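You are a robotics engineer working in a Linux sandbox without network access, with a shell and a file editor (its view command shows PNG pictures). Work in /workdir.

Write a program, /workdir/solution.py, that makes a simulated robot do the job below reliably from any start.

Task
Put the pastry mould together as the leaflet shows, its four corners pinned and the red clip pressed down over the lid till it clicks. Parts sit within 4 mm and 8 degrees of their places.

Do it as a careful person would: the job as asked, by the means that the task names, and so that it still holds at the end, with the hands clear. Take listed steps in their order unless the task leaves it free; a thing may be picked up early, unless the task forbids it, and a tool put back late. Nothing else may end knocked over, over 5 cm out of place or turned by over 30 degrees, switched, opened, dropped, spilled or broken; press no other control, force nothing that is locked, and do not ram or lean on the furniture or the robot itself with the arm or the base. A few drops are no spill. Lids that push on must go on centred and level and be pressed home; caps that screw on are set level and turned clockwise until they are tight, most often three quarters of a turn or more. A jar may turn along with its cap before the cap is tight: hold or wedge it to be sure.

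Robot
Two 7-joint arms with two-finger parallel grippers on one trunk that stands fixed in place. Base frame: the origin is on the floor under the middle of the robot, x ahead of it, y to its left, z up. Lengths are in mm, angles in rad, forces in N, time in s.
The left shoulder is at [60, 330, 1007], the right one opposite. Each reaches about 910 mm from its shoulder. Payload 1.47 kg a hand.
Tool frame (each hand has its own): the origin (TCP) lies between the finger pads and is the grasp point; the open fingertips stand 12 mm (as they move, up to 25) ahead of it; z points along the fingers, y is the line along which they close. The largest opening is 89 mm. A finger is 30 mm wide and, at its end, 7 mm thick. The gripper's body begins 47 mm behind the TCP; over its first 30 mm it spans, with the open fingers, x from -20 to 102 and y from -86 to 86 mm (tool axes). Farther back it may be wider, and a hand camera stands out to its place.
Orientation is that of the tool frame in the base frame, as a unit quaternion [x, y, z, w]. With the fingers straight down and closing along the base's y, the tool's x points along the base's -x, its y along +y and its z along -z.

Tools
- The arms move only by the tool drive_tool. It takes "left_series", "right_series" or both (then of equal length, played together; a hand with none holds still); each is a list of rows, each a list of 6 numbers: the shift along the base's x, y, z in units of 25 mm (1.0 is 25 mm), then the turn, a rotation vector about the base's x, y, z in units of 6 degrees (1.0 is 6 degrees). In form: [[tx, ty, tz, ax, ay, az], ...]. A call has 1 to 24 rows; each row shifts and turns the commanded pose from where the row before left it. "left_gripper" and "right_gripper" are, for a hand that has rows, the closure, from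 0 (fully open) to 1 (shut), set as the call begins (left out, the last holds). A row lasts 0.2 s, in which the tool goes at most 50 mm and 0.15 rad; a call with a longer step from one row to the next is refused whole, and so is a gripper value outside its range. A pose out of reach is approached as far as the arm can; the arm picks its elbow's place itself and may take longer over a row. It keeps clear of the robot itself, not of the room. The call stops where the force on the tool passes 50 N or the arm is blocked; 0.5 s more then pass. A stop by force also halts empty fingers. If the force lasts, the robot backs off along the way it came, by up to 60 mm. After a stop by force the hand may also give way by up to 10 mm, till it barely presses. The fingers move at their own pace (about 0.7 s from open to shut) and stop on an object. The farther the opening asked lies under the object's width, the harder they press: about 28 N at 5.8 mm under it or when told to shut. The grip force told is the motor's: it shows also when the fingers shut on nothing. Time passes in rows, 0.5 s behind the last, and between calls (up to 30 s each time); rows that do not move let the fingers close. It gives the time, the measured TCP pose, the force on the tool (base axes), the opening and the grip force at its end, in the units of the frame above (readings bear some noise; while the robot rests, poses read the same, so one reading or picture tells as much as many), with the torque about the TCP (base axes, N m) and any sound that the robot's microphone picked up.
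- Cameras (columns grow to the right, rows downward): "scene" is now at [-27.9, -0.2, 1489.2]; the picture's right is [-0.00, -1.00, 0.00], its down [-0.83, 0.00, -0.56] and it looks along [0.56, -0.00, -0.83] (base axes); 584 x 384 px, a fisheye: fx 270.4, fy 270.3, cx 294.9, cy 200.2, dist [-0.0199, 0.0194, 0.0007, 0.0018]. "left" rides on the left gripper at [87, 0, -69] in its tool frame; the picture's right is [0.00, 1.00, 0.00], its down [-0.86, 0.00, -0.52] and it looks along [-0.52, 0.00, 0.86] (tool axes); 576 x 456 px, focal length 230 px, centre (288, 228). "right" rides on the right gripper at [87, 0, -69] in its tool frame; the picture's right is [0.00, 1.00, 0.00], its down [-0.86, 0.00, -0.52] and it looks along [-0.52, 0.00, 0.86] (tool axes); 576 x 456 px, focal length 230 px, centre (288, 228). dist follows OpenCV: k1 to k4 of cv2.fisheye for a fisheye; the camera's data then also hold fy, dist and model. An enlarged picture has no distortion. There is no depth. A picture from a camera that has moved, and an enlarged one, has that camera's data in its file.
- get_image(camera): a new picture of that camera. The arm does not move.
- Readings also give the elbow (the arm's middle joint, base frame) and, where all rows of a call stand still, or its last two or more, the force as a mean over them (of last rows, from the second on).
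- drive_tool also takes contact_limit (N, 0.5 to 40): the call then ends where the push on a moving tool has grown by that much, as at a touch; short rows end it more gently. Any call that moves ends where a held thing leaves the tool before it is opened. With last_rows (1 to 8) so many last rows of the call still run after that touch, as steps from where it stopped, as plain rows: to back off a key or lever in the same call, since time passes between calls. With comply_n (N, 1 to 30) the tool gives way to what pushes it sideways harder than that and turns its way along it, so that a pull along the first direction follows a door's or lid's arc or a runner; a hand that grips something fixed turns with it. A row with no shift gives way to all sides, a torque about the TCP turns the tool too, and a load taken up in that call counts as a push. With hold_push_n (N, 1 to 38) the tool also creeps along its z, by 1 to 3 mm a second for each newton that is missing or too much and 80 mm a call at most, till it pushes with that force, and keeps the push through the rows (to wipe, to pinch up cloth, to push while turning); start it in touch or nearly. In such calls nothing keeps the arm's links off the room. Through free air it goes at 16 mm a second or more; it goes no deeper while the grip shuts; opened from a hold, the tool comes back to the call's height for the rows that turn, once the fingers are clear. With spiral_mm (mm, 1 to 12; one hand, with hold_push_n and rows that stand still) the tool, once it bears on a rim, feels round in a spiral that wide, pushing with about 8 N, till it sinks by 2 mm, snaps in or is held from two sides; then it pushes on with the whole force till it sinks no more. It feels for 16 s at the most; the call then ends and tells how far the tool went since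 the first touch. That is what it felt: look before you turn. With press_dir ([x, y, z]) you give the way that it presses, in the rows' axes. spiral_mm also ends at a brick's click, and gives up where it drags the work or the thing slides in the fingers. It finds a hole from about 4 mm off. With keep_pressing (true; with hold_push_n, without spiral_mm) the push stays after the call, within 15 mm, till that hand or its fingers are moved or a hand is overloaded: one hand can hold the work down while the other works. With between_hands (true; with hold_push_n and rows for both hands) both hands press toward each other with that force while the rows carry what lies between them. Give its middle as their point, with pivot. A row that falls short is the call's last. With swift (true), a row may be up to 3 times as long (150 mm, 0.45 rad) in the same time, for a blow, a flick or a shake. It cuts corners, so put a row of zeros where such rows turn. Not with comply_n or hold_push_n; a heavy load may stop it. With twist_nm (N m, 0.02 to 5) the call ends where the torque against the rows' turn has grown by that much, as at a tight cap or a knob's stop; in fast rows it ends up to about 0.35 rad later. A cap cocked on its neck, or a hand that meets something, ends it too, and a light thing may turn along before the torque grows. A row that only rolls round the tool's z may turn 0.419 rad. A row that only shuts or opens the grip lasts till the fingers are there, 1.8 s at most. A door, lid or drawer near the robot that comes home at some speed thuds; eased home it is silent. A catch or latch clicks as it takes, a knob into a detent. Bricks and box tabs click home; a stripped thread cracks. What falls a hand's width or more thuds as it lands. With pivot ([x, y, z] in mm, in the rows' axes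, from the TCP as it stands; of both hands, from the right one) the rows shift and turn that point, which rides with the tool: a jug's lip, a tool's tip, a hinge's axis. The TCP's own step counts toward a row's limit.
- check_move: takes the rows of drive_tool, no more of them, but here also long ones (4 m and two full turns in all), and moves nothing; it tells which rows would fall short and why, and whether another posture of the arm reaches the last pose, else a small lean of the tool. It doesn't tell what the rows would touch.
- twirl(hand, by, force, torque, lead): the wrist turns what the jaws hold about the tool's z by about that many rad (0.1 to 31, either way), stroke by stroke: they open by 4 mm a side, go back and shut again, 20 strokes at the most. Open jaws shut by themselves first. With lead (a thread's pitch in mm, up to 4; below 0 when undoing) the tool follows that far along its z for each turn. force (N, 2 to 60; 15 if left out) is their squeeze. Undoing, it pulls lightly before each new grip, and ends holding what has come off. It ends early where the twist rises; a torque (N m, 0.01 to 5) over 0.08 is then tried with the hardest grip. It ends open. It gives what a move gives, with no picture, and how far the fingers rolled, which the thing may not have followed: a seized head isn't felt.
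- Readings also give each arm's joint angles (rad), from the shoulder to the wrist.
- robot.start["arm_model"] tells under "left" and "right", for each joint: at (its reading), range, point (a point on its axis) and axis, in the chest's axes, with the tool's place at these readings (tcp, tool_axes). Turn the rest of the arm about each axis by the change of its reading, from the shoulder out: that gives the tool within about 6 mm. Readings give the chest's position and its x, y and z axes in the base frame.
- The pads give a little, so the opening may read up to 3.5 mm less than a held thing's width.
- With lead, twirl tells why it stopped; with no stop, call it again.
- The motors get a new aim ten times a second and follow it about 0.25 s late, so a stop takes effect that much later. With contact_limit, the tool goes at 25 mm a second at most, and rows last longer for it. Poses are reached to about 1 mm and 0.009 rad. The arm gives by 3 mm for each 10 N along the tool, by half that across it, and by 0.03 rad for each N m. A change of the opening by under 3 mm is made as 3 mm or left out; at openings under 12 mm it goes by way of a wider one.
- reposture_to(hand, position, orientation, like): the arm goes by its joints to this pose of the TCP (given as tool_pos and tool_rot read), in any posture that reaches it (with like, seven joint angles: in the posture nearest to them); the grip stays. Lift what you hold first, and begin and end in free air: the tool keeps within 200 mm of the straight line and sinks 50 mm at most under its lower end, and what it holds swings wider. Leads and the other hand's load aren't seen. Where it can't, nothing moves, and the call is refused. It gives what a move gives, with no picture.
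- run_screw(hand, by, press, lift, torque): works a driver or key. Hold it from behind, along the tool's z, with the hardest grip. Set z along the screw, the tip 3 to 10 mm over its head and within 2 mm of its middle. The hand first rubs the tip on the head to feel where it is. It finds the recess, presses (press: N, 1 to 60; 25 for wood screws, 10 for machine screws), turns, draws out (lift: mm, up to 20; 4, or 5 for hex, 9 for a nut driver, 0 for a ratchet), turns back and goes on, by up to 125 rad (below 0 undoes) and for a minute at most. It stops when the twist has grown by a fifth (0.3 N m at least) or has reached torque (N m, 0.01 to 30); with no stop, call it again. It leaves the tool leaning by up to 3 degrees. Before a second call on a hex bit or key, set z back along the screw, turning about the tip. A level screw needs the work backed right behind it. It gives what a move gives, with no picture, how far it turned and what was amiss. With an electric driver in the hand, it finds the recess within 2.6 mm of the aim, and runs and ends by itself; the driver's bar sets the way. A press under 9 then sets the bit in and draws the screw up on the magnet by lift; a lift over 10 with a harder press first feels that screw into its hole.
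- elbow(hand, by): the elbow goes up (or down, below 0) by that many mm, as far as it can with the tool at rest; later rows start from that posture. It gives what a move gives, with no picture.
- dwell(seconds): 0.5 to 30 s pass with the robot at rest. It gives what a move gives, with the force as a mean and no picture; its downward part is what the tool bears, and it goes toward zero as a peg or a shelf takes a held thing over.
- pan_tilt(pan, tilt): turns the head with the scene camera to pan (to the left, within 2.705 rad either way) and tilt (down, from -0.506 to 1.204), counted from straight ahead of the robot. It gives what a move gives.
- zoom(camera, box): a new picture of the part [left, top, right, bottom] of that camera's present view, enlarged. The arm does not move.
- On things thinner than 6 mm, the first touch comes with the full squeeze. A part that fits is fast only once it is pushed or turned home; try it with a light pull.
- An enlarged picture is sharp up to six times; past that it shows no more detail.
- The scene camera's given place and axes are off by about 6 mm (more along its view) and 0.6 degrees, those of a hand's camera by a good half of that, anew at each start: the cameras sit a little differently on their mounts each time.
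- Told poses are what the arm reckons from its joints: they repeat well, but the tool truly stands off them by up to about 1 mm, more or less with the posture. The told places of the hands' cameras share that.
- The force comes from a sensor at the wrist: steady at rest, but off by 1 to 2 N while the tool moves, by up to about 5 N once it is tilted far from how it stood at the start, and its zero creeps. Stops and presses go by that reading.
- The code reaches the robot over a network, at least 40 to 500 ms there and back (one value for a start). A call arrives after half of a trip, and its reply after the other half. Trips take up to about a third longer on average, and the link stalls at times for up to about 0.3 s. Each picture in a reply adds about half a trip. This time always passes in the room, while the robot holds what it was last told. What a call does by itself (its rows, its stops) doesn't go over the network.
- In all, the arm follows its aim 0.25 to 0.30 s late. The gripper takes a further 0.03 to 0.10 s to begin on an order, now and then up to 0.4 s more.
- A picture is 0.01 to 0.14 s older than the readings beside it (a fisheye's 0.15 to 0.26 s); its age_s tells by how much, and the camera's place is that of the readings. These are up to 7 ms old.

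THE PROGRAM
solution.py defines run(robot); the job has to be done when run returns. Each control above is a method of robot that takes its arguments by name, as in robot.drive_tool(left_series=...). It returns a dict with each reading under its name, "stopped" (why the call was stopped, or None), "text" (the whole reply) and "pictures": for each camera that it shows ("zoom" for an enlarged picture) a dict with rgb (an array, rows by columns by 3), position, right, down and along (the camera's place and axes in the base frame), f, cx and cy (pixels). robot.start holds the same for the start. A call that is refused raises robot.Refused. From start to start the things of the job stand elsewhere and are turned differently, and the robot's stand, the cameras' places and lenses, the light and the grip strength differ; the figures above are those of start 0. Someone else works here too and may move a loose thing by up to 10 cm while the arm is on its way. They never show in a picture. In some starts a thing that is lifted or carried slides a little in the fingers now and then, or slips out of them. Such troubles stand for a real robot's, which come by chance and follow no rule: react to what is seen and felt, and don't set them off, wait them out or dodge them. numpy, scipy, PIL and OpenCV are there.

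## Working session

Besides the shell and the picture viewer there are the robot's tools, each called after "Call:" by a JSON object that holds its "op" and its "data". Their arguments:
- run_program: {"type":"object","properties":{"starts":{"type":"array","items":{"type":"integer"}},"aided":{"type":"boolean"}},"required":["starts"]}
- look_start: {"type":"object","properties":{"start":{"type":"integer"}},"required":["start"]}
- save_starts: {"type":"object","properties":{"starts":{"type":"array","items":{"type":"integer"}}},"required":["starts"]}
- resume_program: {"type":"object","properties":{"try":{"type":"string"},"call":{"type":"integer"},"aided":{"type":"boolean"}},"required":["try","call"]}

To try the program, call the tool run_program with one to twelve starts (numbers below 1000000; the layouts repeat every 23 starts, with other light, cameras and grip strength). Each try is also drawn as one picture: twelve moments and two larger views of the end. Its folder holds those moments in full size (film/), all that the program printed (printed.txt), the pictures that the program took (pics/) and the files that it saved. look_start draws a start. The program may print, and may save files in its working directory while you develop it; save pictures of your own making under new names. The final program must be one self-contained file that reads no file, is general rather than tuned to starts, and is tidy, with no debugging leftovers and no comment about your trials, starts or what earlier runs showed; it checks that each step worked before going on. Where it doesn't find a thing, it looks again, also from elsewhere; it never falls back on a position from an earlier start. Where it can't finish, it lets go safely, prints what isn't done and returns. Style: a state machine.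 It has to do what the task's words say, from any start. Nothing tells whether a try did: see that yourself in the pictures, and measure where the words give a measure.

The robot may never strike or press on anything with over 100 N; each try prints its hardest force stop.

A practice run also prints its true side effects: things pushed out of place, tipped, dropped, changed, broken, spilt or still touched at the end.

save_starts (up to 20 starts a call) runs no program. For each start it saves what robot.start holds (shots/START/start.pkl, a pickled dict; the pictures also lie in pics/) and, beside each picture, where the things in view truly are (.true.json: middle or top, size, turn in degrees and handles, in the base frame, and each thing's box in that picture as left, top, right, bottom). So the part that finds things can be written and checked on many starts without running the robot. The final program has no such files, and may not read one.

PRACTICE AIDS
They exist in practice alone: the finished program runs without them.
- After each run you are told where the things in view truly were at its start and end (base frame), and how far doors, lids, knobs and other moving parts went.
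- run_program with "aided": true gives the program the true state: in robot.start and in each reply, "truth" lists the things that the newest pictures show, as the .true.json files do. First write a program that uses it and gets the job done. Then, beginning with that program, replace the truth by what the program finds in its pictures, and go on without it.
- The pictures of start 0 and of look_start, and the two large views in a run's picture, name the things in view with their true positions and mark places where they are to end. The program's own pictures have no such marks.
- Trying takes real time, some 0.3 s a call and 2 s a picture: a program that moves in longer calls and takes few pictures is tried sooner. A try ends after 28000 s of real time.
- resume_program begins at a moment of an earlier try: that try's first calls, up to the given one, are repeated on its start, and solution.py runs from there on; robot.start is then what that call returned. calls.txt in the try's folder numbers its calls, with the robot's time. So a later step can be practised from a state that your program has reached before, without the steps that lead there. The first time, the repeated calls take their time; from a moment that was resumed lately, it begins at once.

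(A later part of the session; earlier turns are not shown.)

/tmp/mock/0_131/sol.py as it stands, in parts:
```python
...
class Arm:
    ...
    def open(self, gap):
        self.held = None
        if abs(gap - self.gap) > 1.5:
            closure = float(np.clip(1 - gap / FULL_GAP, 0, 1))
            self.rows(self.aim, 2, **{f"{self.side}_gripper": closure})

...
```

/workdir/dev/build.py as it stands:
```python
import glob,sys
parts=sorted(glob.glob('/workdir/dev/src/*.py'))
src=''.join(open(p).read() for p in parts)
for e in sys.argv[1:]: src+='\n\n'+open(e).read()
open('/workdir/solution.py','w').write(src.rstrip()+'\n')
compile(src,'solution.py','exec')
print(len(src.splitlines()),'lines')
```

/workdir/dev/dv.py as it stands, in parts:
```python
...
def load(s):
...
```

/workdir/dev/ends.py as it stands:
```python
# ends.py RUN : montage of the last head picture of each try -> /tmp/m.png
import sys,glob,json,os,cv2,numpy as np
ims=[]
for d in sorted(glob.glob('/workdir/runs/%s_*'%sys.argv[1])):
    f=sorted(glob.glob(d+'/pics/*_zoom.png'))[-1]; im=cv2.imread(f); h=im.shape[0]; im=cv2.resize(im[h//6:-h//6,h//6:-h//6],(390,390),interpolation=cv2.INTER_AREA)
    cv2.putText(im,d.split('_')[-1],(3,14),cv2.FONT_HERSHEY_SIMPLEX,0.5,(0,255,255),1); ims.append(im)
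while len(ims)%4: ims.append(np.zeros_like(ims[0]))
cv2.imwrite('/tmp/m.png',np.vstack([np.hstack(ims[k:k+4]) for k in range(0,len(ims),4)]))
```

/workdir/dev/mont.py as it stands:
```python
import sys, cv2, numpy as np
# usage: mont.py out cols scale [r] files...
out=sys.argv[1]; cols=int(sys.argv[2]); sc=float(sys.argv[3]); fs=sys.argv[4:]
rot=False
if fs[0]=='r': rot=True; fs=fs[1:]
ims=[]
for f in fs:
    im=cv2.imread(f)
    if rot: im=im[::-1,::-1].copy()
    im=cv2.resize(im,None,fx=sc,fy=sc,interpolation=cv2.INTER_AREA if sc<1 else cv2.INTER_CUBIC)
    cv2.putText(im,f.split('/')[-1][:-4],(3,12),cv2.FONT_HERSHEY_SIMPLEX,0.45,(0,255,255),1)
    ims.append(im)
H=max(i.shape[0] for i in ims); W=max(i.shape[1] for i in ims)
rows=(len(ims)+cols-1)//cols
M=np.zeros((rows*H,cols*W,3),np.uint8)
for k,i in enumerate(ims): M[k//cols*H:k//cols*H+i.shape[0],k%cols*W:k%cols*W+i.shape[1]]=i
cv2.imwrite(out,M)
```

View /tmp/m.png

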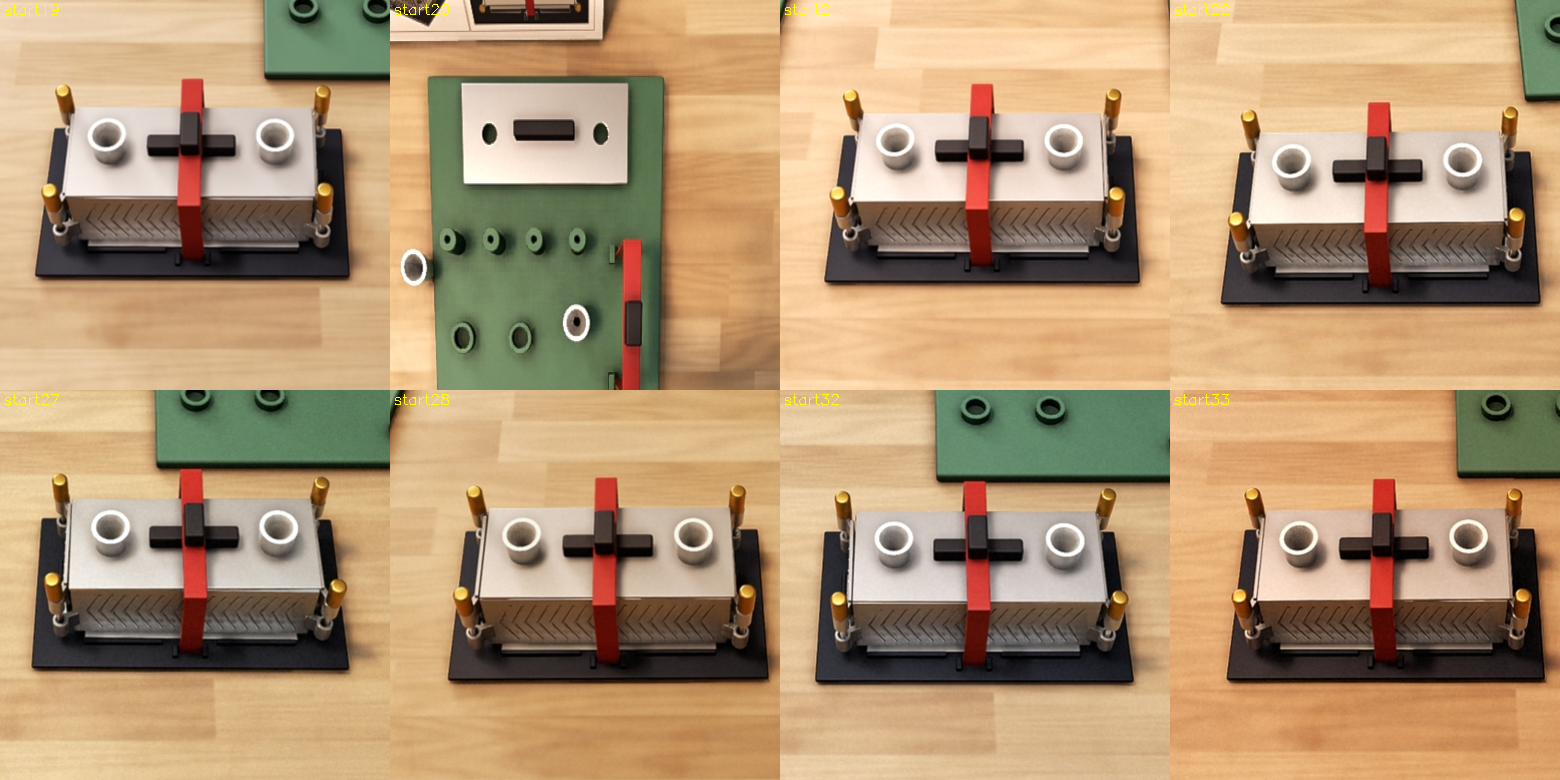

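```bash
cd /workdir; for i in $(seq 1 57); do if [ $(wc -l < /tmp/mb3.txt) -ge 4 ]; then break; fi; sleep 10; done; cat /tmp/mb3.txt; for d in 0_131 13_132 8_133 5_134; do echo == $d; grep -E 'TROUBLE|\*\* |^  table' /tmp/mock/$d/log.txt | sed 's/^  table.*sole/sole/' | cut -c1-110 | head -14; grep -c "== hand_over" /tmp/mock/$d/log.txt; done
```

```text
0_131: The mould is put together. MOCK seated 12/12 calls 465 211s  slips 0 troubles 0 bugs 0 coll 4 wrong 0 reach 0 follow 0/0 drop 0
13_132: The mould is put together. MOCK seated 12/12 calls 453 205s  slips 0 troubles 1 bugs 0 coll 3 wrong 0 reach 0 follow 0/0 drop 0
8_133: The mould is put together. MOCK seated 12/12 calls 420 195s  slips 0 troubles 0 bugs 0 coll 3 wrong 0 reach 0 follow 0/0 drop 0
5_134: The mould is put together. MOCK seated 12/12 calls 566 307s  slips 0 troubles 3 bugs 0 coll 9 wrong 0 reach 0 follow 0/0 drop 0
== 0_131
sole [643.4  20.  746. ] yaw 91.6 tilt 0.1
  ** COLLISION 1.0
  ** COLLISION 0.9
sole [510.    0.3 743.8] yaw -90.1 tilt 0.0
  ** COLLISION 0.9
  ** COLLISION 1.0
2
== 13_132
sole [600.2 150.1 746. ] yaw 90.8 tilt 0.1
  ** COLLISION 1.0
  ** COLLISION 0.9
sole [390.    0.1 743.9] yaw -90.0 tilt 0.0
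  ** slid
  ** COLLISION 1.0
!! TROUBLE the chimney is stuck
2
== 8_133
sole [638.1   8.5 746. ] yaw 93.3 tilt 0.1
  ** COLLISION 1.0
  ** COLLISION 0.8
sole [510.    0.2 743.8] yaw -90.1 tilt 0.0
  ** COLLISION 1.0
2
== 5_134
sole [594.3  50.6 746. ] yaw 87.3 tilt 0.1
  ** COLLISION 1.0
  ** COLLISION 1.0
sole [470.   39.9 743.9] yaw 90.0 tilt 0.0
  ** moved chimney [ 665.1 -304.2  770. ] yaw 0.0 tilt 0.0
  ** now chimney [ 713.7 -279.1  770. ] yaw -8.6 tilt 0.0
  ** COLLISION 1.0
!! TROUBLE the chimney is not where it was
  ** COLLISION 1.0
  ** COLLISION 1.0
  ** COLLISION 1.0
  ** COLLISION 1.0
  ** COLLISION 1.0
  ** COLLISION 1.0
1
```

```bash
cd /workdir; n=$(grep -n 'is stuck' /tmp/mock/13_132/log.txt | head -1 | cut -d: -f1); sed -n "$((n-16)),$((n+6))p" /tmp/mock/13_132/log.txt | cut -c1-170; echo ======; python3 dev/sum.py m5_134 1 | tail -32 | cut -c1-170; grep -n "COLLISION" dev/mock.py | cut -c1-260
```

```text
     #369 554s drive r n6  [390.1   0.  931.4] F [0.0, 0.0, 0.0] gap 38.3 
  misfit [-0.1 -0.1  0. ] 0.09963750425758094 OK m 0.80
== choose #371 clip
  plan chimney [540.6 -49.2 770. ] yaw 0.0 tilt 0.0 left w 26.5 gap 46.5 skew 0 feel False lean 0 cost 0.0 aside False 0.3s
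== approach #371 chimney
     #372 558s repos r n0  [ 250. -640. 1050.] F [0.0, 0.0, 0.0] gap 38.3 
     #373 560s drive l n2  [ 250.  640. 1050.] F [0.0, 0.0, 0.0] gap 46.5 
     #374 561s repos l n0  [540.6 -49.2 868.3] F [0.0, 0.0, 0.0] gap 46.5 
  confirm chimney [540.6 -49.  767.9] yaw 0.0 tilt 0.0 moved 2.1 0.0 0.86 0.863686378963457
== grasp #376 chimney
     #377 566s drive l n1  [540.6 -49.  841.2] F [0.0, 0.0, 0.0] gap 46.5 
     #378 567s drive l n8 {'contact_limit': 5.0} [540.6 -49.  802.2] F [0.0, 0.0, 0.0] gap 46.5 
     #379 568s drive l n4 {'contact_limit': 5.0} [540.6 -49.  796.2] F [0.0, 0.0, 0.0] gap 46.5 
     #380 570s drive l n2  [540.6 -49.  796.2] F [0.0, 0.0, 0.0] gap 26.2 
  ** COLLISION 1.0
     #381 572s drive l n9 {'contact_limit': 8} [540.6 -49.  796.9] F [0.0, 0.0, 0.0] gap 26.2 TOUCH
!! TROUBLE the chimney is stuck
== recover #381 chimney
== put_away #381 chimney
     #382 573s drive l n17 {'contact_limit': 4} [540.6 -49.  821.9] F [0.0, 0.0, 0.0] gap 26.2 
     #383 574s drive l n3  [540.   60.  814.2] F [0.0, 0.0, 0.0] gap 26.2 
     #384 576s drive l n3 {'contact_limit': 3} [540.   60.  799.2] F [0.0, 0.0, 0.0] gap 26.2 
     #385 578s drive l n17 {'contact_limit': 3} [540.   60.  783.7] F [0.0, 0.0, 0.0] gap 26.2 TOUCH
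======
    #382 chimney   misfit [ 0.1 -0.1 -0. ] 0.0 OK m 0.7
#386  plan chimney [ 610 -414 752] -58 tilt 86 right w 26 gap 46 lean 36 7 0.5s
== insert #400 chimney   ** COLLISION 1.0
== insert #400 chimney   ** COLLISION 1.0
== insert #400 chimney   ** COLLISION 1.0
== insert #400 chimney   ** COLLISION 1.0
== insert #400 chimney   ** COLLISION 1.0
== insert #400 chimney   ** COLLISION 1.0
== insert #400 chimney !! TROUBLE the chimney does not go into its place
    == put_away #461 chimney
== put_away #461 chimney   ** now chimney [ 420.  -183.4  752.7] yaw -89.8 tilt 90.0
    == seek #469 chimney
#480  plan chimney [ 420 -184 750] -90 tilt 86 right w 26 gap 46 lean 44 5 0.8s
== insert #494 chimney !! TROUBLE the pin has left its place
    == put_away #510 chimney
== put_away #510 chimney   ** now chimney [ 409.9 -160.4  758. ] yaw -0.0 tilt 0.0
    == seek #518 chimney
#529  plan chimney [ 409 -160 755] 90 tilt 0 left w 26 gap 46 lean 0 0 0.3s
    #553 chimney   misfit [-0.1 -0.   0.1] 0.0 OK m 0.7
  final long wall [0.1 0.1 0.2] 0.0
  final long wall [-0.   0.1  0. ] 0.0
  final short wall [0.1 0.4 0.1] 0.1
  final short wall [0.  0.1 0.2] 0.1
  final pin [-0.1  0.2  0.3] 0.3
  final pin [-0.1 -0.4  0.2] 0.3
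  final pin [-0.1 -0.2  0.2] 0.3
  final pin [-0.2 -0.6  0.2] 0.2
  final lid [-0.   0.   0.4] 0.0
  final clip [-0.   0.   0.2] 0.0
  final chimney [-0.  -0.   0.4] 0.0
  final chimney [ 0.1 -0.   0.4] 0.0
  >> The mould is put together. MOCK seated 12/12 calls 566 307s
148:        if worst>.8: _log('  ** COLLISION %.1f'%worst)
159:        if worst>0: _log('  ** COLLISION swing %.1f'%worst)
```

```bash
cd /workdir; python3 dev/build.py; mkdir -p backup/src_026 && cp dev/src/*.py backup/src_026/ && cp solution.py backup/solution_026.py; awk 'length>118' solution.py | wc -l; tail -3 solution.py
```

```text
2430 lines
0

def run(robot):
    Job(robot).run()
```

Call:
{"op": "run_program", "data": {"starts": [43,46,70,48,49,52,53,77]}}

```text
start 43: the program ran to its end; ended at 965 s after 543 calls; force stops 0; side effects: none; picture: runs/026_start43/film.png
truly, at the start (base frame, mm): mould sole middle [694.0, 47.0, 746.0], turned -89.0 degrees; long mould wall middle [824.0, 351.0, 787.0], turned -81.0 degrees; short mould wall middle [628.0, 329.0, 787.0], turned -175.0 degrees; long mould wall middle [760.0, 255.0, 787.0], turned 116.0 degrees; short mould wall middle [626.0, 448.0, 787.0], turned -67.0 degrees; corner pin middle [720.0, -159.0, 792.0], turned -90.0 degrees; corner pin middle [720.0, -204.0, 792.0], turned -90.0 degrees; corner pin middle [720.0, -249.0, 792.0], turned -90.0 degrees; corner pin middle [720.0, -294.0, 792.0], turned -90.0 degrees; mould lid middle [803.0, -258.0, 763.0], turned -90.0 degrees; pastry chimney middle [700.0, -117.0, 758.0], turned -73.0 degrees; pastry chimney middle [658.0, -291.0, 770.0], turned 131.0 degrees; lid clip middle [660.0, -342.0, 805.0], turned -90.0 degrees
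truly, at the end (base frame, mm): mould sole middle [479.0, -1.0, 746.0], turned -90.0 degrees; long mould wall middle [442.0, -1.0, 782.0], turned 90.0 degrees; short mould wall middle [478.0, 92.0, 782.0], turned -1.0 degrees; long mould wall middle [517.0, -1.0, 782.0], turned -90.0 degrees; short mould wall middle [480.0, -94.0, 782.0], turned -180.0 degrees; corner pin middle [519.0, 95.0, 797.0], turned -102.0 degrees; corner pin middle [522.0, -98.0, 797.0], turned 135.0 degrees; corner pin middle [436.0, 96.0, 797.0], turned 135.0 degrees; corner pin middle [438.0, -98.0, 797.0], turned -89.0 degrees; mould lid middle [480.0, -2.0, 822.0], turned -90.0 degrees; pastry chimney middle [481.0, 59.0, 824.0], turned -74.0 degrees; pastry chimney middle [479.0, -62.0, 824.0], turned 132.0 degrees; lid clip middle [479.0, -1.0, 800.0], turned -90.0 degrees
Looking again: the long wall slipped out of the left hand.
Looking again: the left hand did not close rightly on the long wall.
Looking again: the short wall met something over its place.
The mould is put together.

start 46: the program ran to its end; ended at 1196 s after 692 calls; force stops 1, the hardest at 52 N; side effects: none; picture: runs/026_start46/film.png
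truly, at the start (base frame, mm): mould sole middle [641.0, 20.0, 746.0], turned -88.0 degrees; long mould wall middle [797.0, 365.0, 787.0], turned 104.0 degrees; short mould wall middle [766.0, 137.0, 748.0], turned 165.0 degrees; long mould wall middle [701.0, 410.0, 787.0], turned 101.0 degrees; short mould wall middle [689.0, 236.0, 787.0], turned -18.0 degrees; corner pin middle [665.0, -197.0, 792.0], turned -90.0 degrees; corner pin middle [665.0, -242.0, 792.0], turned -90.0 degrees; corner pin middle [665.0, -287.0, 792.0], turned -90.0 degrees; corner pin middle [665.0, -332.0, 792.0], turned -90.0 degrees; mould lid middle [748.0, -295.0, 763.0], turned -90.0 degrees; pastry chimney middle [726.0, -166.0, 770.0], turned -99.0 degrees; pastry chimney middle [628.0, -453.0, 752.0], turned 77.0 degrees; lid clip middle [605.0, -380.0, 805.0], turned -90.0 degrees; mould wall board middle [668.0, 313.0, 746.0], turned -93.0 degrees
truly, at the end (base frame, mm): mould sole middle [449.0, 0.0, 746.0], turned -90.0 degrees; long mould wall middle [412.0, 0.0, 782.0], turned 90.0 degrees; short mould wall middle [450.0, 93.0, 782.0], turned 0.0 degrees; long mould wall middle [487.0, 0.0, 782.0], turned -90.0 degrees; short mould wall middle [450.0, -93.0, 782.0], turned -180.0 degrees; corner pin middle [491.0, -96.0, 797.0], turned -46.0 degrees; corner pin middle [492.0, 96.0, 797.0], turned 89.0 degrees; corner pin middle [408.0, -97.0, 797.0], turned -147.0 degrees; corner pin middle [409.0, 97.0, 797.0], turned -68.0 degrees; mould lid middle [450.0, -1.0, 822.0], turned 90.0 degrees; pastry chimney middle [451.0, -60.0, 824.0], turned 80.0 degrees; pastry chimney middle [451.0, 59.0, 824.0], turned 13.0 degrees; lid clip middle [449.0, 0.0, 800.0], turned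 90.0 degrees
Looking again: the sole slipped out of the left hand.
Looking again: the long wall slipped out of the left hand.
Looking again: the pin slipped out of the right hand.
Looking again: the right arm was stopped: stopped in row 3 (right hand): the force on the tool passed its limit at 52 N (the readings are from after the stop); the commanded pose is now the measured one.
Looking again: the clip is stuck.
Looking again: the left hand did not close rightly on the chimney.
The mould is put together.

start 70: the program ran to its end; ended at 875 s after 488 calls; force stops 0; side effects: none; picture: runs/026_start70/film.png
truly, at the start (base frame, mm): mould sole middle [640.0, 45.0, 746.0], turned -90.0 degrees; long mould wall middle [848.0, 433.0, 747.0], turned 105.0 degrees; short mould wall middle [537.0, 305.0, 787.0], turned -113.0 degrees; long mould wall middle [693.0, 186.0, 775.0], turned -179.0 degrees; short mould wall middle [677.0, 421.0, 787.0], turned -116.0 degrees; corner pin middle [665.0, -147.0, 792.0], turned -90.0 degrees; corner pin middle [665.0, -192.0, 792.0], turned -90.0 degrees; corner pin middle [665.0, -237.0, 792.0], turned -90.0 degrees; corner pin middle [665.0, -282.0, 792.0], turned -90.0 degrees; mould lid middle [748.0, -245.0, 763.0], turned -90.0 degrees; pastry chimney middle [611.0, -385.0, 758.0], turned 162.0 degrees; pastry chimney middle [573.0, -231.0, 770.0], turned -124.0 degrees; lid clip middle [605.0, -330.0, 805.0], turned -90.0 degrees; mould wall board middle [660.0, 335.0, 746.0], turned -90.0 degrees; mould lid board middle [660.0, -245.0, 762.0], turned -90.0 degrees
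truly, at the end (base frame, mm): mould sole middle [440.0, 21.0, 746.0], turned -90.0 degrees; long mould wall middle [401.0, 21.0, 782.0], turned 90.0 degrees; short mould wall middle [439.0, -72.0, 782.0], turned 179.0 degrees; long mould wall middle [477.0, 21.0, 782.0], turned -90.0 degrees; short mould wall middle [439.0, 113.0, 782.0], turned 0.0 degrees; corner pin middle [480.0, 117.0, 797.0], turned -136.0 degrees; corner pin middle [481.0, -76.0, 797.0], turned -90.0 degrees; corner pin middle [397.0, 117.0, 797.0], turned 136.0 degrees; corner pin middle [398.0, -75.0, 797.0], turned -136.0 degrees; mould lid middle [440.0, 21.0, 822.0], turned 90.0 degrees; pastry chimney middle [440.0, 80.0, 824.0], turned 162.0 degrees; pastry chimney middle [441.0, -39.0, 824.0], turned -125.0 degrees; lid clip middle [440.0, 21.0, 800.0], turned -90.0 degrees
Looking again: the pin has left its place.
The mould is put together.

start 48: the program ran to its end; ended at 3127 s after 1453 calls; force stops 0; side effects: none; picture: runs/026_start48/film.png
truly, at the start (base frame, mm): mould sole middle [640.0, -5.0, 746.0], turned -90.0 degrees; long mould wall middle [757.0, 293.0, 787.0], turned -91.0 degrees; short mould wall middle [623.0, 218.0, 787.0], turned -49.0 degrees; long mould wall middle [649.0, 399.0, 787.0], turned -76.0 degrees; short mould wall middle [730.0, 99.0, 751.0], turned -174.0 degrees; corner pin middle [665.0, -197.0, 792.0], turned -90.0 degrees; corner pin middle [665.0, -242.0, 792.0], turned -90.0 degrees; corner pin middle [665.0, -287.0, 792.0], turned -90.0 degrees; corner pin middle [665.0, -332.0, 792.0], turned -90.0 degrees; mould lid middle [748.0, -295.0, 763.0], turned -90.0 degrees; pastry chimney middle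 [771.0, -175.0, 770.0], turned -112.0 degrees; pastry chimney middle [570.0, -260.0, 770.0], turned 135.0 degrees; lid clip middle [605.0, -380.0, 805.0], turned -90.0 degrees; mould wall board middle [659.0, 295.0, 746.0], turned -91.0 degrees
truly, at the end (base frame, mm): mould sole middle [439.0, 21.0, 746.0], turned -90.0 degrees; long mould wall middle [477.0, 22.0, 782.0], turned -90.0 degrees; short mould wall middle [438.0, -72.0, 782.0], turned -179.0 degrees; long mould wall middle [401.0, 19.0, 782.0], turned 90.0 degrees; short mould wall middle [437.0, 114.0, 782.0], turned 1.0 degrees; corner pin middle [480.0, -75.0, 797.0], turned -45.0 degrees; corner pin middle [478.0, 118.0, 797.0], turned 90.0 degrees; corner pin middle [396.0, -77.0, 797.0], turned -91.0 degrees; corner pin middle [404.0, 119.0, 797.0], turned 106.0 degrees; mould lid middle [440.0, 21.0, 822.0], turned -90.0 degrees; pastry chimney middle [771.0, -175.0, 770.0], turned -112.0 degrees; pastry chimney middle [570.0, -261.0, 770.0], turned 136.0 degrees; lid clip middle [605.0, -380.0, 805.0], turned -90.0 degrees
Looking again: the short wall slipped out of the right hand.
Looking again: the long wall slipped out of the left hand.
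Looking again: the long wall slipped out of the left hand.
Looking again: the short wall slipped out of the left hand.
Looking again: the pin has left its place.
Looking again: the pin has left its place.
Looking again: the lid does not go into its place.
Looking again: the lid does not go into its place.
Looking again: the lid does not go into its place.
Looking again: the lid does not go into its place.
Looking again: the lid does not go into its place.
Looking again: the lid does not go into its place.
Looking again: the lid does not go into its place.
Looking again: the right hand did not close rightly on the lid.
Looking again: the mould seems to have been disturbed.
Looking again: the pin has left its place.
Looking again: the mould seems to have been disturbed.
Looking again: no hand can take the pin.
Looking again: no hand can take the pin.
Looking again: no hand can take the pin.
Looking again: no hand can take the pin.
Looking again: no hand can take the pin.
Looking again: no hand can take the pin.
Looking again: no hand can take the pin.
Looking again: no hand can take the pin.
Looking again: no hand can take the pin.
Looking again: no hand can take the pin.
Looking again: no hand can take the pin.
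Looking again: no hand can take the pin.
Looking again: no hand can take the pin.
Not done: pin, pin, clip, chimney, chimney

start 49: the program ran to its end; ended at 906 s after 438 calls; force stops 0; side effects: none; picture: runs/026_start49/film.png
truly, at the start (base frame, mm): mould sole middle [590.0, 95.0, 746.0], turned -90.0 degrees; long mould wall middle [526.0, 484.0, 787.0], turned -91.0 degrees; short mould wall middle [533.0, 335.0, 787.0], turned 174.0 degrees; long mould wall middle [638.0, 382.0, 787.0], turned -90.0 degrees; short mould wall middle [564.0, 421.0, 787.0], turned 86.0 degrees; corner pin middle [615.0, -96.0, 792.0], turned -90.0 degrees; corner pin middle [615.0, -141.0, 792.0], turned -90.0 degrees; corner pin middle [615.0, -186.0, 792.0], turned -90.0 degrees; corner pin middle [615.0, -231.0, 792.0], turned -90.0 degrees; mould lid middle [698.0, -195.0, 763.0], turned -90.0 degrees; pastry chimney middle [611.0, -57.0, 758.0], turned 105.0 degrees; pastry chimney middle [563.0, -162.0, 770.0], turned 136.0 degrees; lid clip middle [555.0, -280.0, 805.0], turned -90.0 degrees; mould lid board middle [610.0, -195.0, 762.0], turned -90.0 degrees; mould wall board middle [619.0, 374.0, 746.0], turned -96.0 degrees; mould leaflet middle [894.0, -109.0, 873.0], turned -89.0 degrees
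truly, at the end (base frame, mm): mould sole middle [379.0, 40.0, 746.0], turned -90.0 degrees; long mould wall middle [342.0, 39.0, 782.0], turned 90.0 degrees; short mould wall middle [378.0, -53.0, 782.0], turned -178.0 degrees; long mould wall middle [417.0, 41.0, 782.0], turned -90.0 degrees; short mould wall middle [378.0, 132.0, 782.0], turned 0.0 degrees; corner pin middle [420.0, 136.0, 797.0], turned 90.0 degrees; corner pin middle [419.0, -55.0, 797.0], turned -91.0 degrees; corner pin middle [337.0, 136.0, 797.0], turned 135.0 degrees; corner pin middle [336.0, -58.0, 797.0], turned -135.0 degrees; mould lid middle [379.0, 39.0, 822.0], turned -90.0 degrees; pastry chimney middle [380.0, 98.0, 824.0], turned 105.0 degrees; pastry chimney middle [380.0, -22.0, 824.0], turned 135.0 degrees; lid clip middle [379.0, 40.0, 800.0], turned 90.0 degrees
The mould is put together.

start 52: the program ran to its end; ended at 993 s after 530 calls; force stops 0; side effects: none; picture: runs/026_start52/film.png
truly, at the start (base frame, mm): mould sole middle [610.0, 62.0, 746.0], turned -92.0 degrees; long mould wall middle [771.0, 260.0, 750.0], turned -99.0 degrees; short mould wall middle [634.0, 266.0, 787.0], turned -78.0 degrees; long mould wall middle [599.0, 362.0, 787.0], turned 75.0 degrees; short mould wall middle [556.0, 450.0, 787.0], turned 92.0 degrees; corner pin middle [614.0, -149.0, 792.0], turned -90.0 degrees; corner pin middle [614.0, -194.0, 792.0], turned -90.0 degrees; corner pin middle [614.0, -239.0, 792.0], turned -90.0 degrees; corner pin middle [614.0, -284.0, 792.0], turned -90.0 degrees; mould lid middle [697.0, -248.0, 763.0], turned -90.0 degrees; pastry chimney middle [706.0, -125.0, 770.0], turned 96.0 degrees; pastry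 chimney middle [530.0, -295.0, 770.0], turned -2.0 degrees; lid clip middle [554.0, -332.0, 805.0], turned -90.0 degrees; mould wall board middle [597.0, 362.0, 746.0], turned -105.0 degrees; mould lid board middle [609.0, -247.0, 762.0], turned -90.0 degrees
truly, at the end (base frame, mm): mould sole middle [430.0, 22.0, 746.0], turned -90.0 degrees; long mould wall middle [393.0, 22.0, 782.0], turned 90.0 degrees; short mould wall middle [430.0, 115.0, 782.0], turned 0.0 degrees; long mould wall middle [469.0, 22.0, 782.0], turned -90.0 degrees; short mould wall middle [431.0, -71.0, 782.0], turned -179.0 degrees; corner pin middle [473.0, -75.0, 797.0], turned 90.0 degrees; corner pin middle [472.0, 120.0, 797.0], turned -136.0 degrees; corner pin middle [391.0, -75.0, 797.0], turned -135.0 degrees; corner pin middle [389.0, 119.0, 797.0], turned 90.0 degrees; mould lid middle [430.0, 23.0, 822.0], turned 90.0 degrees; pastry chimney middle [430.0, 83.0, 824.0], turned -83.0 degrees; pastry chimney middle [431.0, -37.0, 824.0], turned 178.0 degrees; lid clip middle [430.0, 22.0, 800.0], turned 90.0 degrees
Looking again: the short wall slipped out of the left hand.
Looking again: the short wall slipped out of the left hand.
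Looking again: the short wall slipped out of the left hand.
The mould is put together.

start 53: the program ran to its end; ended at 951 s after 512 calls; force stops 0; side effects: none; picture: runs/026_start53/film.png
truly, at the start (base frame, mm): mould sole middle [695.0, 172.0, 746.0], turned -79.0 degrees; long mould wall middle [752.0, 479.0, 787.0], turned -79.0 degrees; short mould wall middle [548.0, 625.0, 748.0], turned 5.0 degrees; long mould wall middle [688.0, 359.0, 787.0], turned 76.0 degrees; short mould wall middle [828.0, 554.0, 747.0], turned 87.0 degrees; corner pin middle [665.0, -46.0, 792.0], turned -90.0 degrees; corner pin middle [665.0, -91.0, 792.0], turned -90.0 degrees; corner pin middle [665.0, -136.0, 792.0], turned -90.0 degrees; corner pin middle [665.0, -181.0, 792.0], turned -90.0 degrees; mould lid middle [748.0, -145.0, 763.0], turned -90.0 degrees; pastry chimney middle [610.0, -332.0, 758.0], turned -81.0 degrees; pastry chimney middle [617.0, -116.0, 770.0], turned -139.0 degrees; lid clip middle [605.0, -230.0, 805.0], turned -90.0 degrees; mould lid board middle [660.0, -145.0, 762.0], turned -90.0 degrees
truly, at the end (base frame, mm): mould sole middle [439.0, 1.0, 746.0], turned -90.0 degrees; long mould wall middle [402.0, 1.0, 782.0], turned 90.0 degrees; short mould wall middle [441.0, 94.0, 782.0], turned -1.0 degrees; long mould wall middle [477.0, 1.0, 782.0], turned -90.0 degrees; short mould wall middle [439.0, -92.0, 782.0], turned 179.0 degrees; corner pin middle [482.0, 97.0, 797.0], turned -135.0 degrees; corner pin middle [481.0, -96.0, 797.0], turned 134.0 degrees; corner pin middle [398.0, -94.0, 797.0], turned 90.0 degrees; corner pin middle [400.0, 98.0, 797.0], turned 90.0 degrees; mould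 lid middle [440.0, 1.0, 822.0], turned -90.0 degrees; pastry chimney middle [439.0, -60.0, 824.0], turned -100.0 degrees; pastry chimney middle [439.0, 61.0, 824.0], turned 42.0 degrees; lid clip middle [439.0, 1.0, 800.0], turned 90.0 degrees
The mould is put together.

start 77: the program ran to its end; ended at 942 s after 534 calls; force stops 0; side effects: none; picture: runs/026_start77/film.png
truly, at the start (base frame, mm): mould sole middle [638.0, 8.0, 746.0], turned -87.0 degrees; long mould wall middle [835.0, 276.0, 748.0], turned 78.0 degrees; short mould wall middle [553.0, 472.0, 748.0], turned 21.0 degrees; long mould wall middle [555.0, 322.0, 787.0], turned -173.0 degrees; short mould wall middle [556.0, 258.0, 787.0], turned -11.0 degrees; corner pin middle [665.0, -197.0, 792.0], turned -90.0 degrees; corner pin middle [665.0, -242.0, 792.0], turned -90.0 degrees; corner pin middle [665.0, -287.0, 792.0], turned -90.0 degrees; corner pin middle [665.0, -332.0, 792.0], turned -90.0 degrees; mould lid middle [746.0, -325.0, 763.0], turned 100.0 degrees; pastry chimney middle [721.0, -155.0, 758.0], turned 116.0 degrees; pastry chimney middle [651.0, -157.0, 758.0], turned -73.0 degrees; lid clip middle [605.0, -380.0, 805.0], turned -90.0 degrees; mould lid board middle [660.0, -295.0, 762.0], turned -90.0 degrees
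truly, at the end (base frame, mm): mould sole middle [440.0, 1.0, 746.0], turned -90.0 degrees; long mould wall middle [402.0, 1.0, 782.0], turned 90.0 degrees; short mould wall middle [441.0, -91.0, 782.0], turned -180.0 degrees; long mould wall middle [478.0, 1.0, 782.0], turned -90.0 degrees; short mould wall middle [442.0, 94.0, 782.0], turned 1.0 degrees; corner pin middle [482.0, -94.0, 797.0], turned 89.0 degrees; corner pin middle [483.0, 98.0, 797.0], turned 93.0 degrees; corner pin middle [400.0, -95.0, 797.0], turned 115.0 degrees; corner pin middle [400.0, 97.0, 797.0], turned 152.0 degrees; mould lid middle [441.0, 2.0, 822.0], turned 90.0 degrees; pastry chimney middle [442.0, -58.0, 824.0], turned -65.0 degrees; pastry chimney middle [442.0, 62.0, 824.0], turned 106.0 degrees; lid clip middle [440.0, 1.0, 800.0], turned 90.0 degrees
Looking again: the pin slipped out of the right hand.
Looking again: the pin slipped out of the right hand.
The mould is put together.
```

```bash
cd /workdir; cat > dev/hp.py <<'EOF'
# hp.py RUN a b : list the hand pictures (camera place, where it looks) with call numbers
import json,glob,os,sys,numpy as np
d='/workdir/runs/'+sys.argv[1]; a,b=int(sys.argv[2]),int(sys.argv[3])
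calls=[l.split() for l in open(d+'/calls.txt')]; pc=[c for c in calls if c[3] in('zoom','get_image')]
fs=sorted(glob.glob(d+'/pics/*.json'),key=lambda f:int(os.path.basename(f).split('_')[0])); fs=[f for f in fs if not os.path.basename(f).startswith('000')]
for f,c in zip(fs,pc):
    j=json.load(open(f)); p=np.array(j['position'])
    if a<=int(c[0])<=b and p[2]<1400: print('%s#%s:%ds(%d,%d,%d)'%(os.path.basename(f).split('_')[0],c[0],float(c[1]),*p),end=' ')
print(len(fs),len(pc))
EOF
python3 dev/hp.py 026_start48 330 760
```

```text
373#333:592s(529,111,956) 379#338:603s(664,-284,977) 387#346:615s(550,-135,994) 390#349:619s(546,-131,998) 394#353:625s(544,-131,974) 405#363:647s(542,-126,985) 409#367:655s(664,-155,977) 419#376:675s(475,30,996) 422#379:678s(474,26,991) 426#383:684s(475,25,965) 437#393:706s(473,20,976) 441#397:714s(663,-200,978) 449#405:728s(402,6,998) 452#408:731s(405,10,993) 456#412:736s(405,11,968) 467#422:758s(406,12,979) 472#427:767s(664,-247,977) 482#436:786s(448,65,1002) 485#439:790s(454,62,995) 489#443:795s(452,61,971) 498#452:818s(458,59,981) 503#457:824s(748,-380,927) 512#465:838s(438,-65,975) 516#469:844s(439,-65,942) 521#474:855s(440,-65,942) 524#477:859s(443,-65,942) 530#483:871s(443,-64,942) 534#486:876s(443,-64,942) 550#502:908s(478,-371,1089) 552#504:911s(518,-275,1089) 554#506:914s(429,-219,1089) 557#508:922s(442,-107,1026) 559#510:924s(571,22,1026) 561#512:927s(440,150,1025) 567#518:942s(439,-212,913) 577#528:964s(438,-64,974) 582#532:970s(440,-64,942) 585#535:974s(443,-64,941) 601#551:1008s(430,-379,1089) 603#553:1011s(517,-322,1089) 605#555:1014s(476,-226,1089) 610#559:1022s(438,-213,914) 620#569:1043s(442,-65,974) 624#573:1049s(443,-63,941) 629#578:1060s(443,-63,942) 636#585:1072s(442,-63,942) 644#592:1084s(444,-62,942) 647#595:1088s(444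,-63,946) 654#602:1101s(442,-66,945) 661#609:1114s(441,-64,946) 667#615:1126s(445,-63,947) 685#632:1162s(453,-379,1089) 687#634:1165s(520,-299,1089) 689#636:1168s(452,-219,1089) 693#640:1176s(437,-213,914) 703#649:1197s(442,-65,974) 707#653:1203s(444,-65,941) 714#660:1215s(443,-64,940) 717#663:1220s(443,-64,943) 722#668:1231s(442,-65,945) 728#674:1243s(444,-63,945) 735#681:1255s(442,-65,945) 743#688:1268s(441,-63,945) 750#695:1280s(444,-64,944) 767#712:1315s(477,-371,1089) 769#714:1318s(517,-275,1089) 771#716:1321s(429,-219,1089) 776#720:1330s(438,-212,913) 785#729:1350s(442,-66,974) 788#732:1354s(443,-66,979) 792#736:1361s(442,-64,943) 797#741:1372s(443,-64,945) 802#746:1383s(442,-64,945) 809#753:1396s(442,-63,945) 817#760:1409s(443,-65,945) 508 508
```

View /workdir/runs/026_start48/film.png

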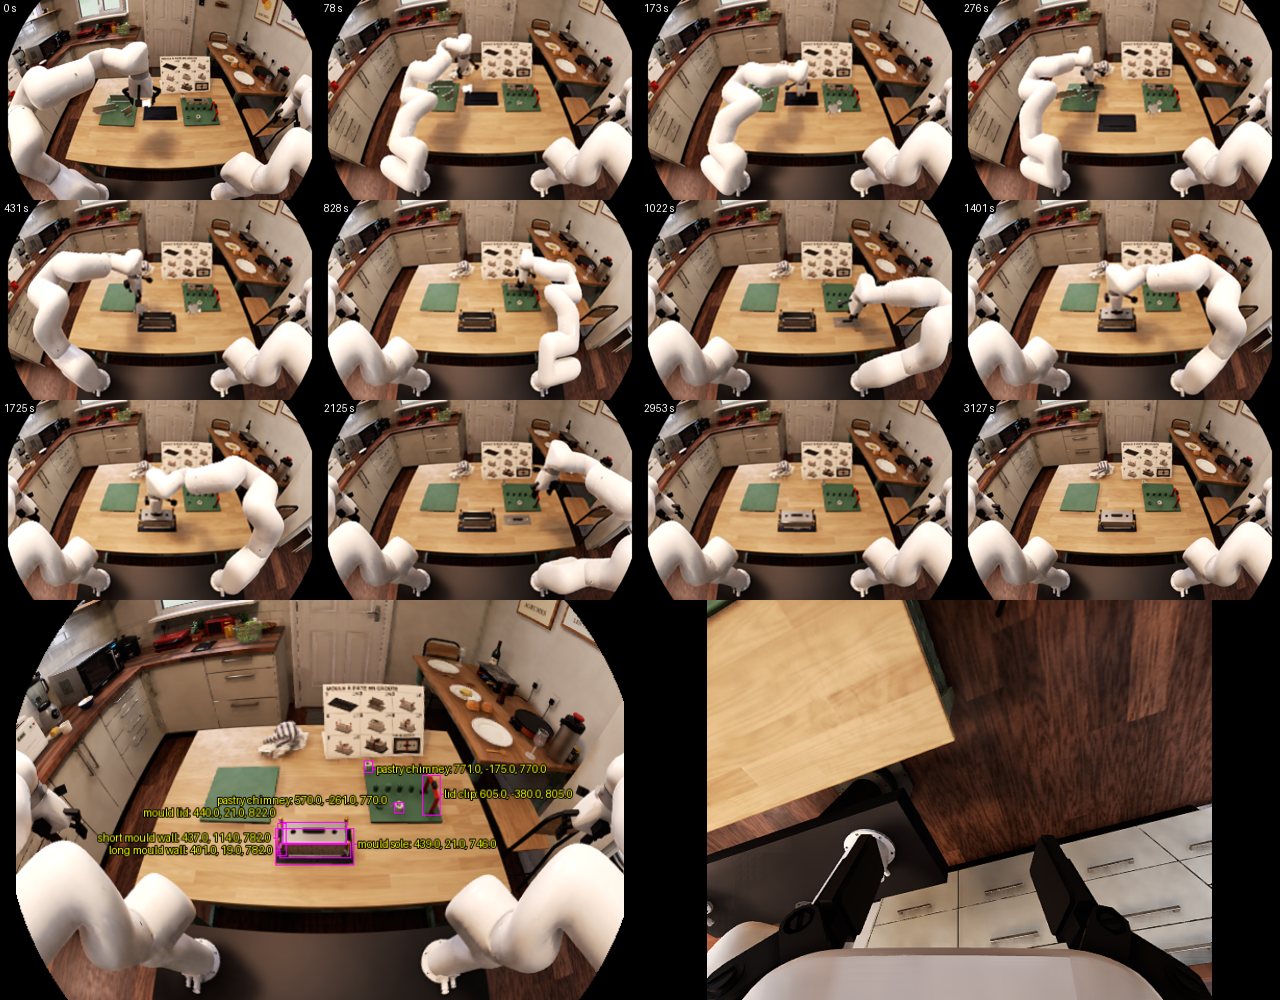

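```bash
cd /workdir/runs/026_start48/pics; python3 /workdir/dev/mont.py /tmp/m.png 3 0.85 489_zoom.png 490_zoom.png 498_zoom.png 499_zoom.png 559_zoom.png 561_zoom.png
```

```text
(no output)
```

View /tmp/m.png

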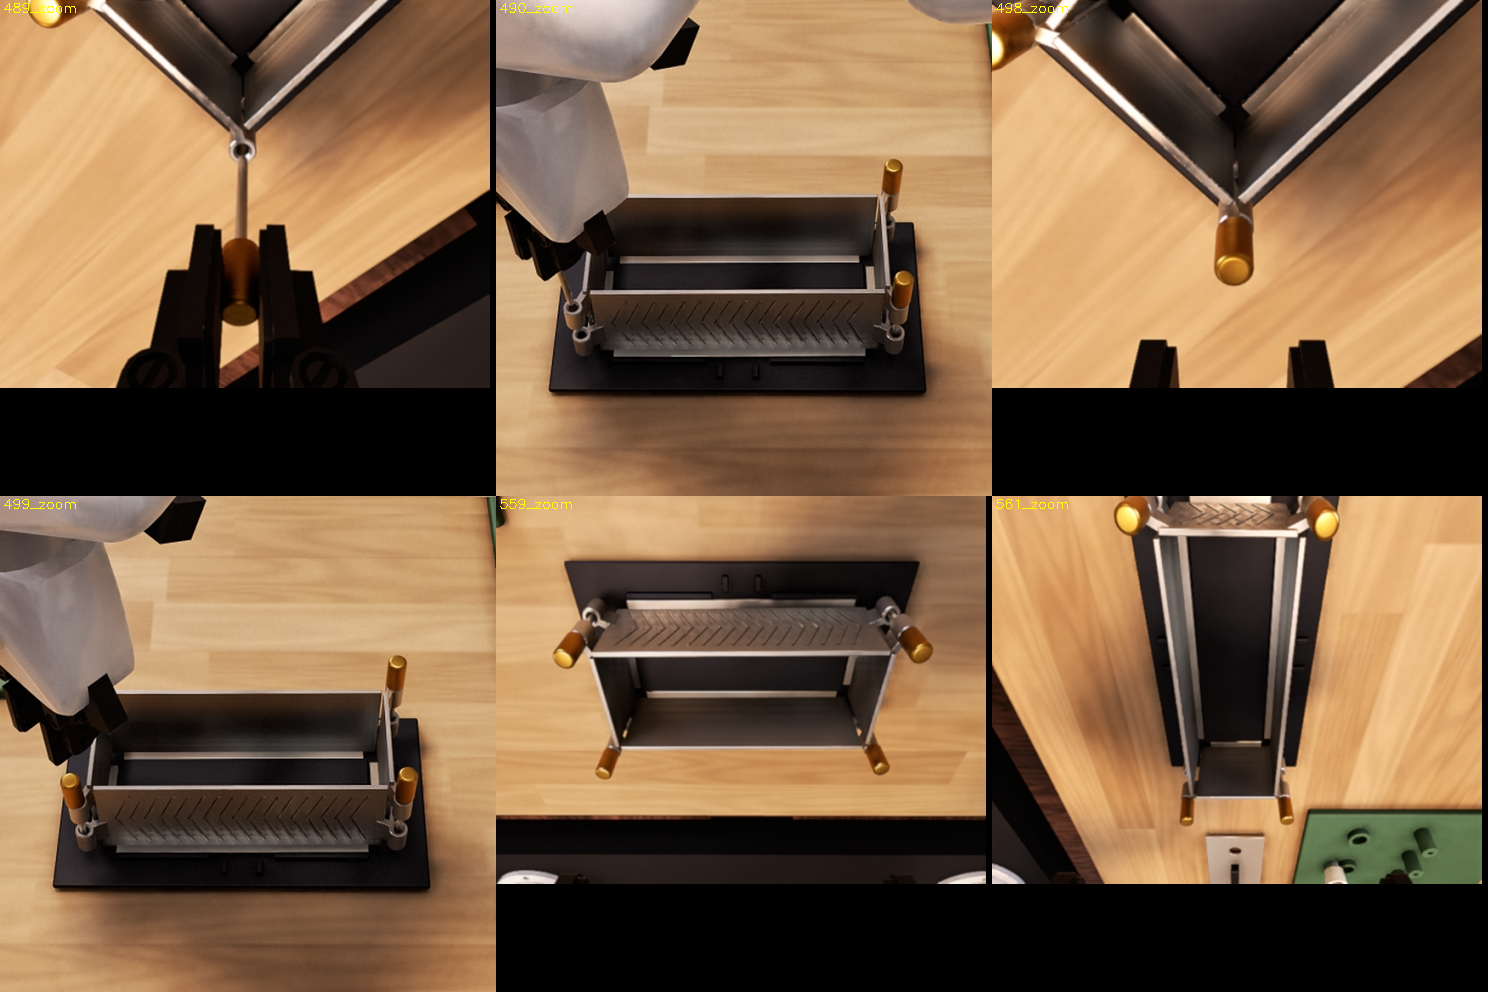

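```bash
cd /workdir/runs/026_start48/pics; python3 /workdir/dev/mont.py /tmp/m.png 3 0.85 516_zoom.png 521_zoom.png 534_zoom.png 517_zoom.png 522_zoom.png 535_zoom.png
```

```text
(no output)
```

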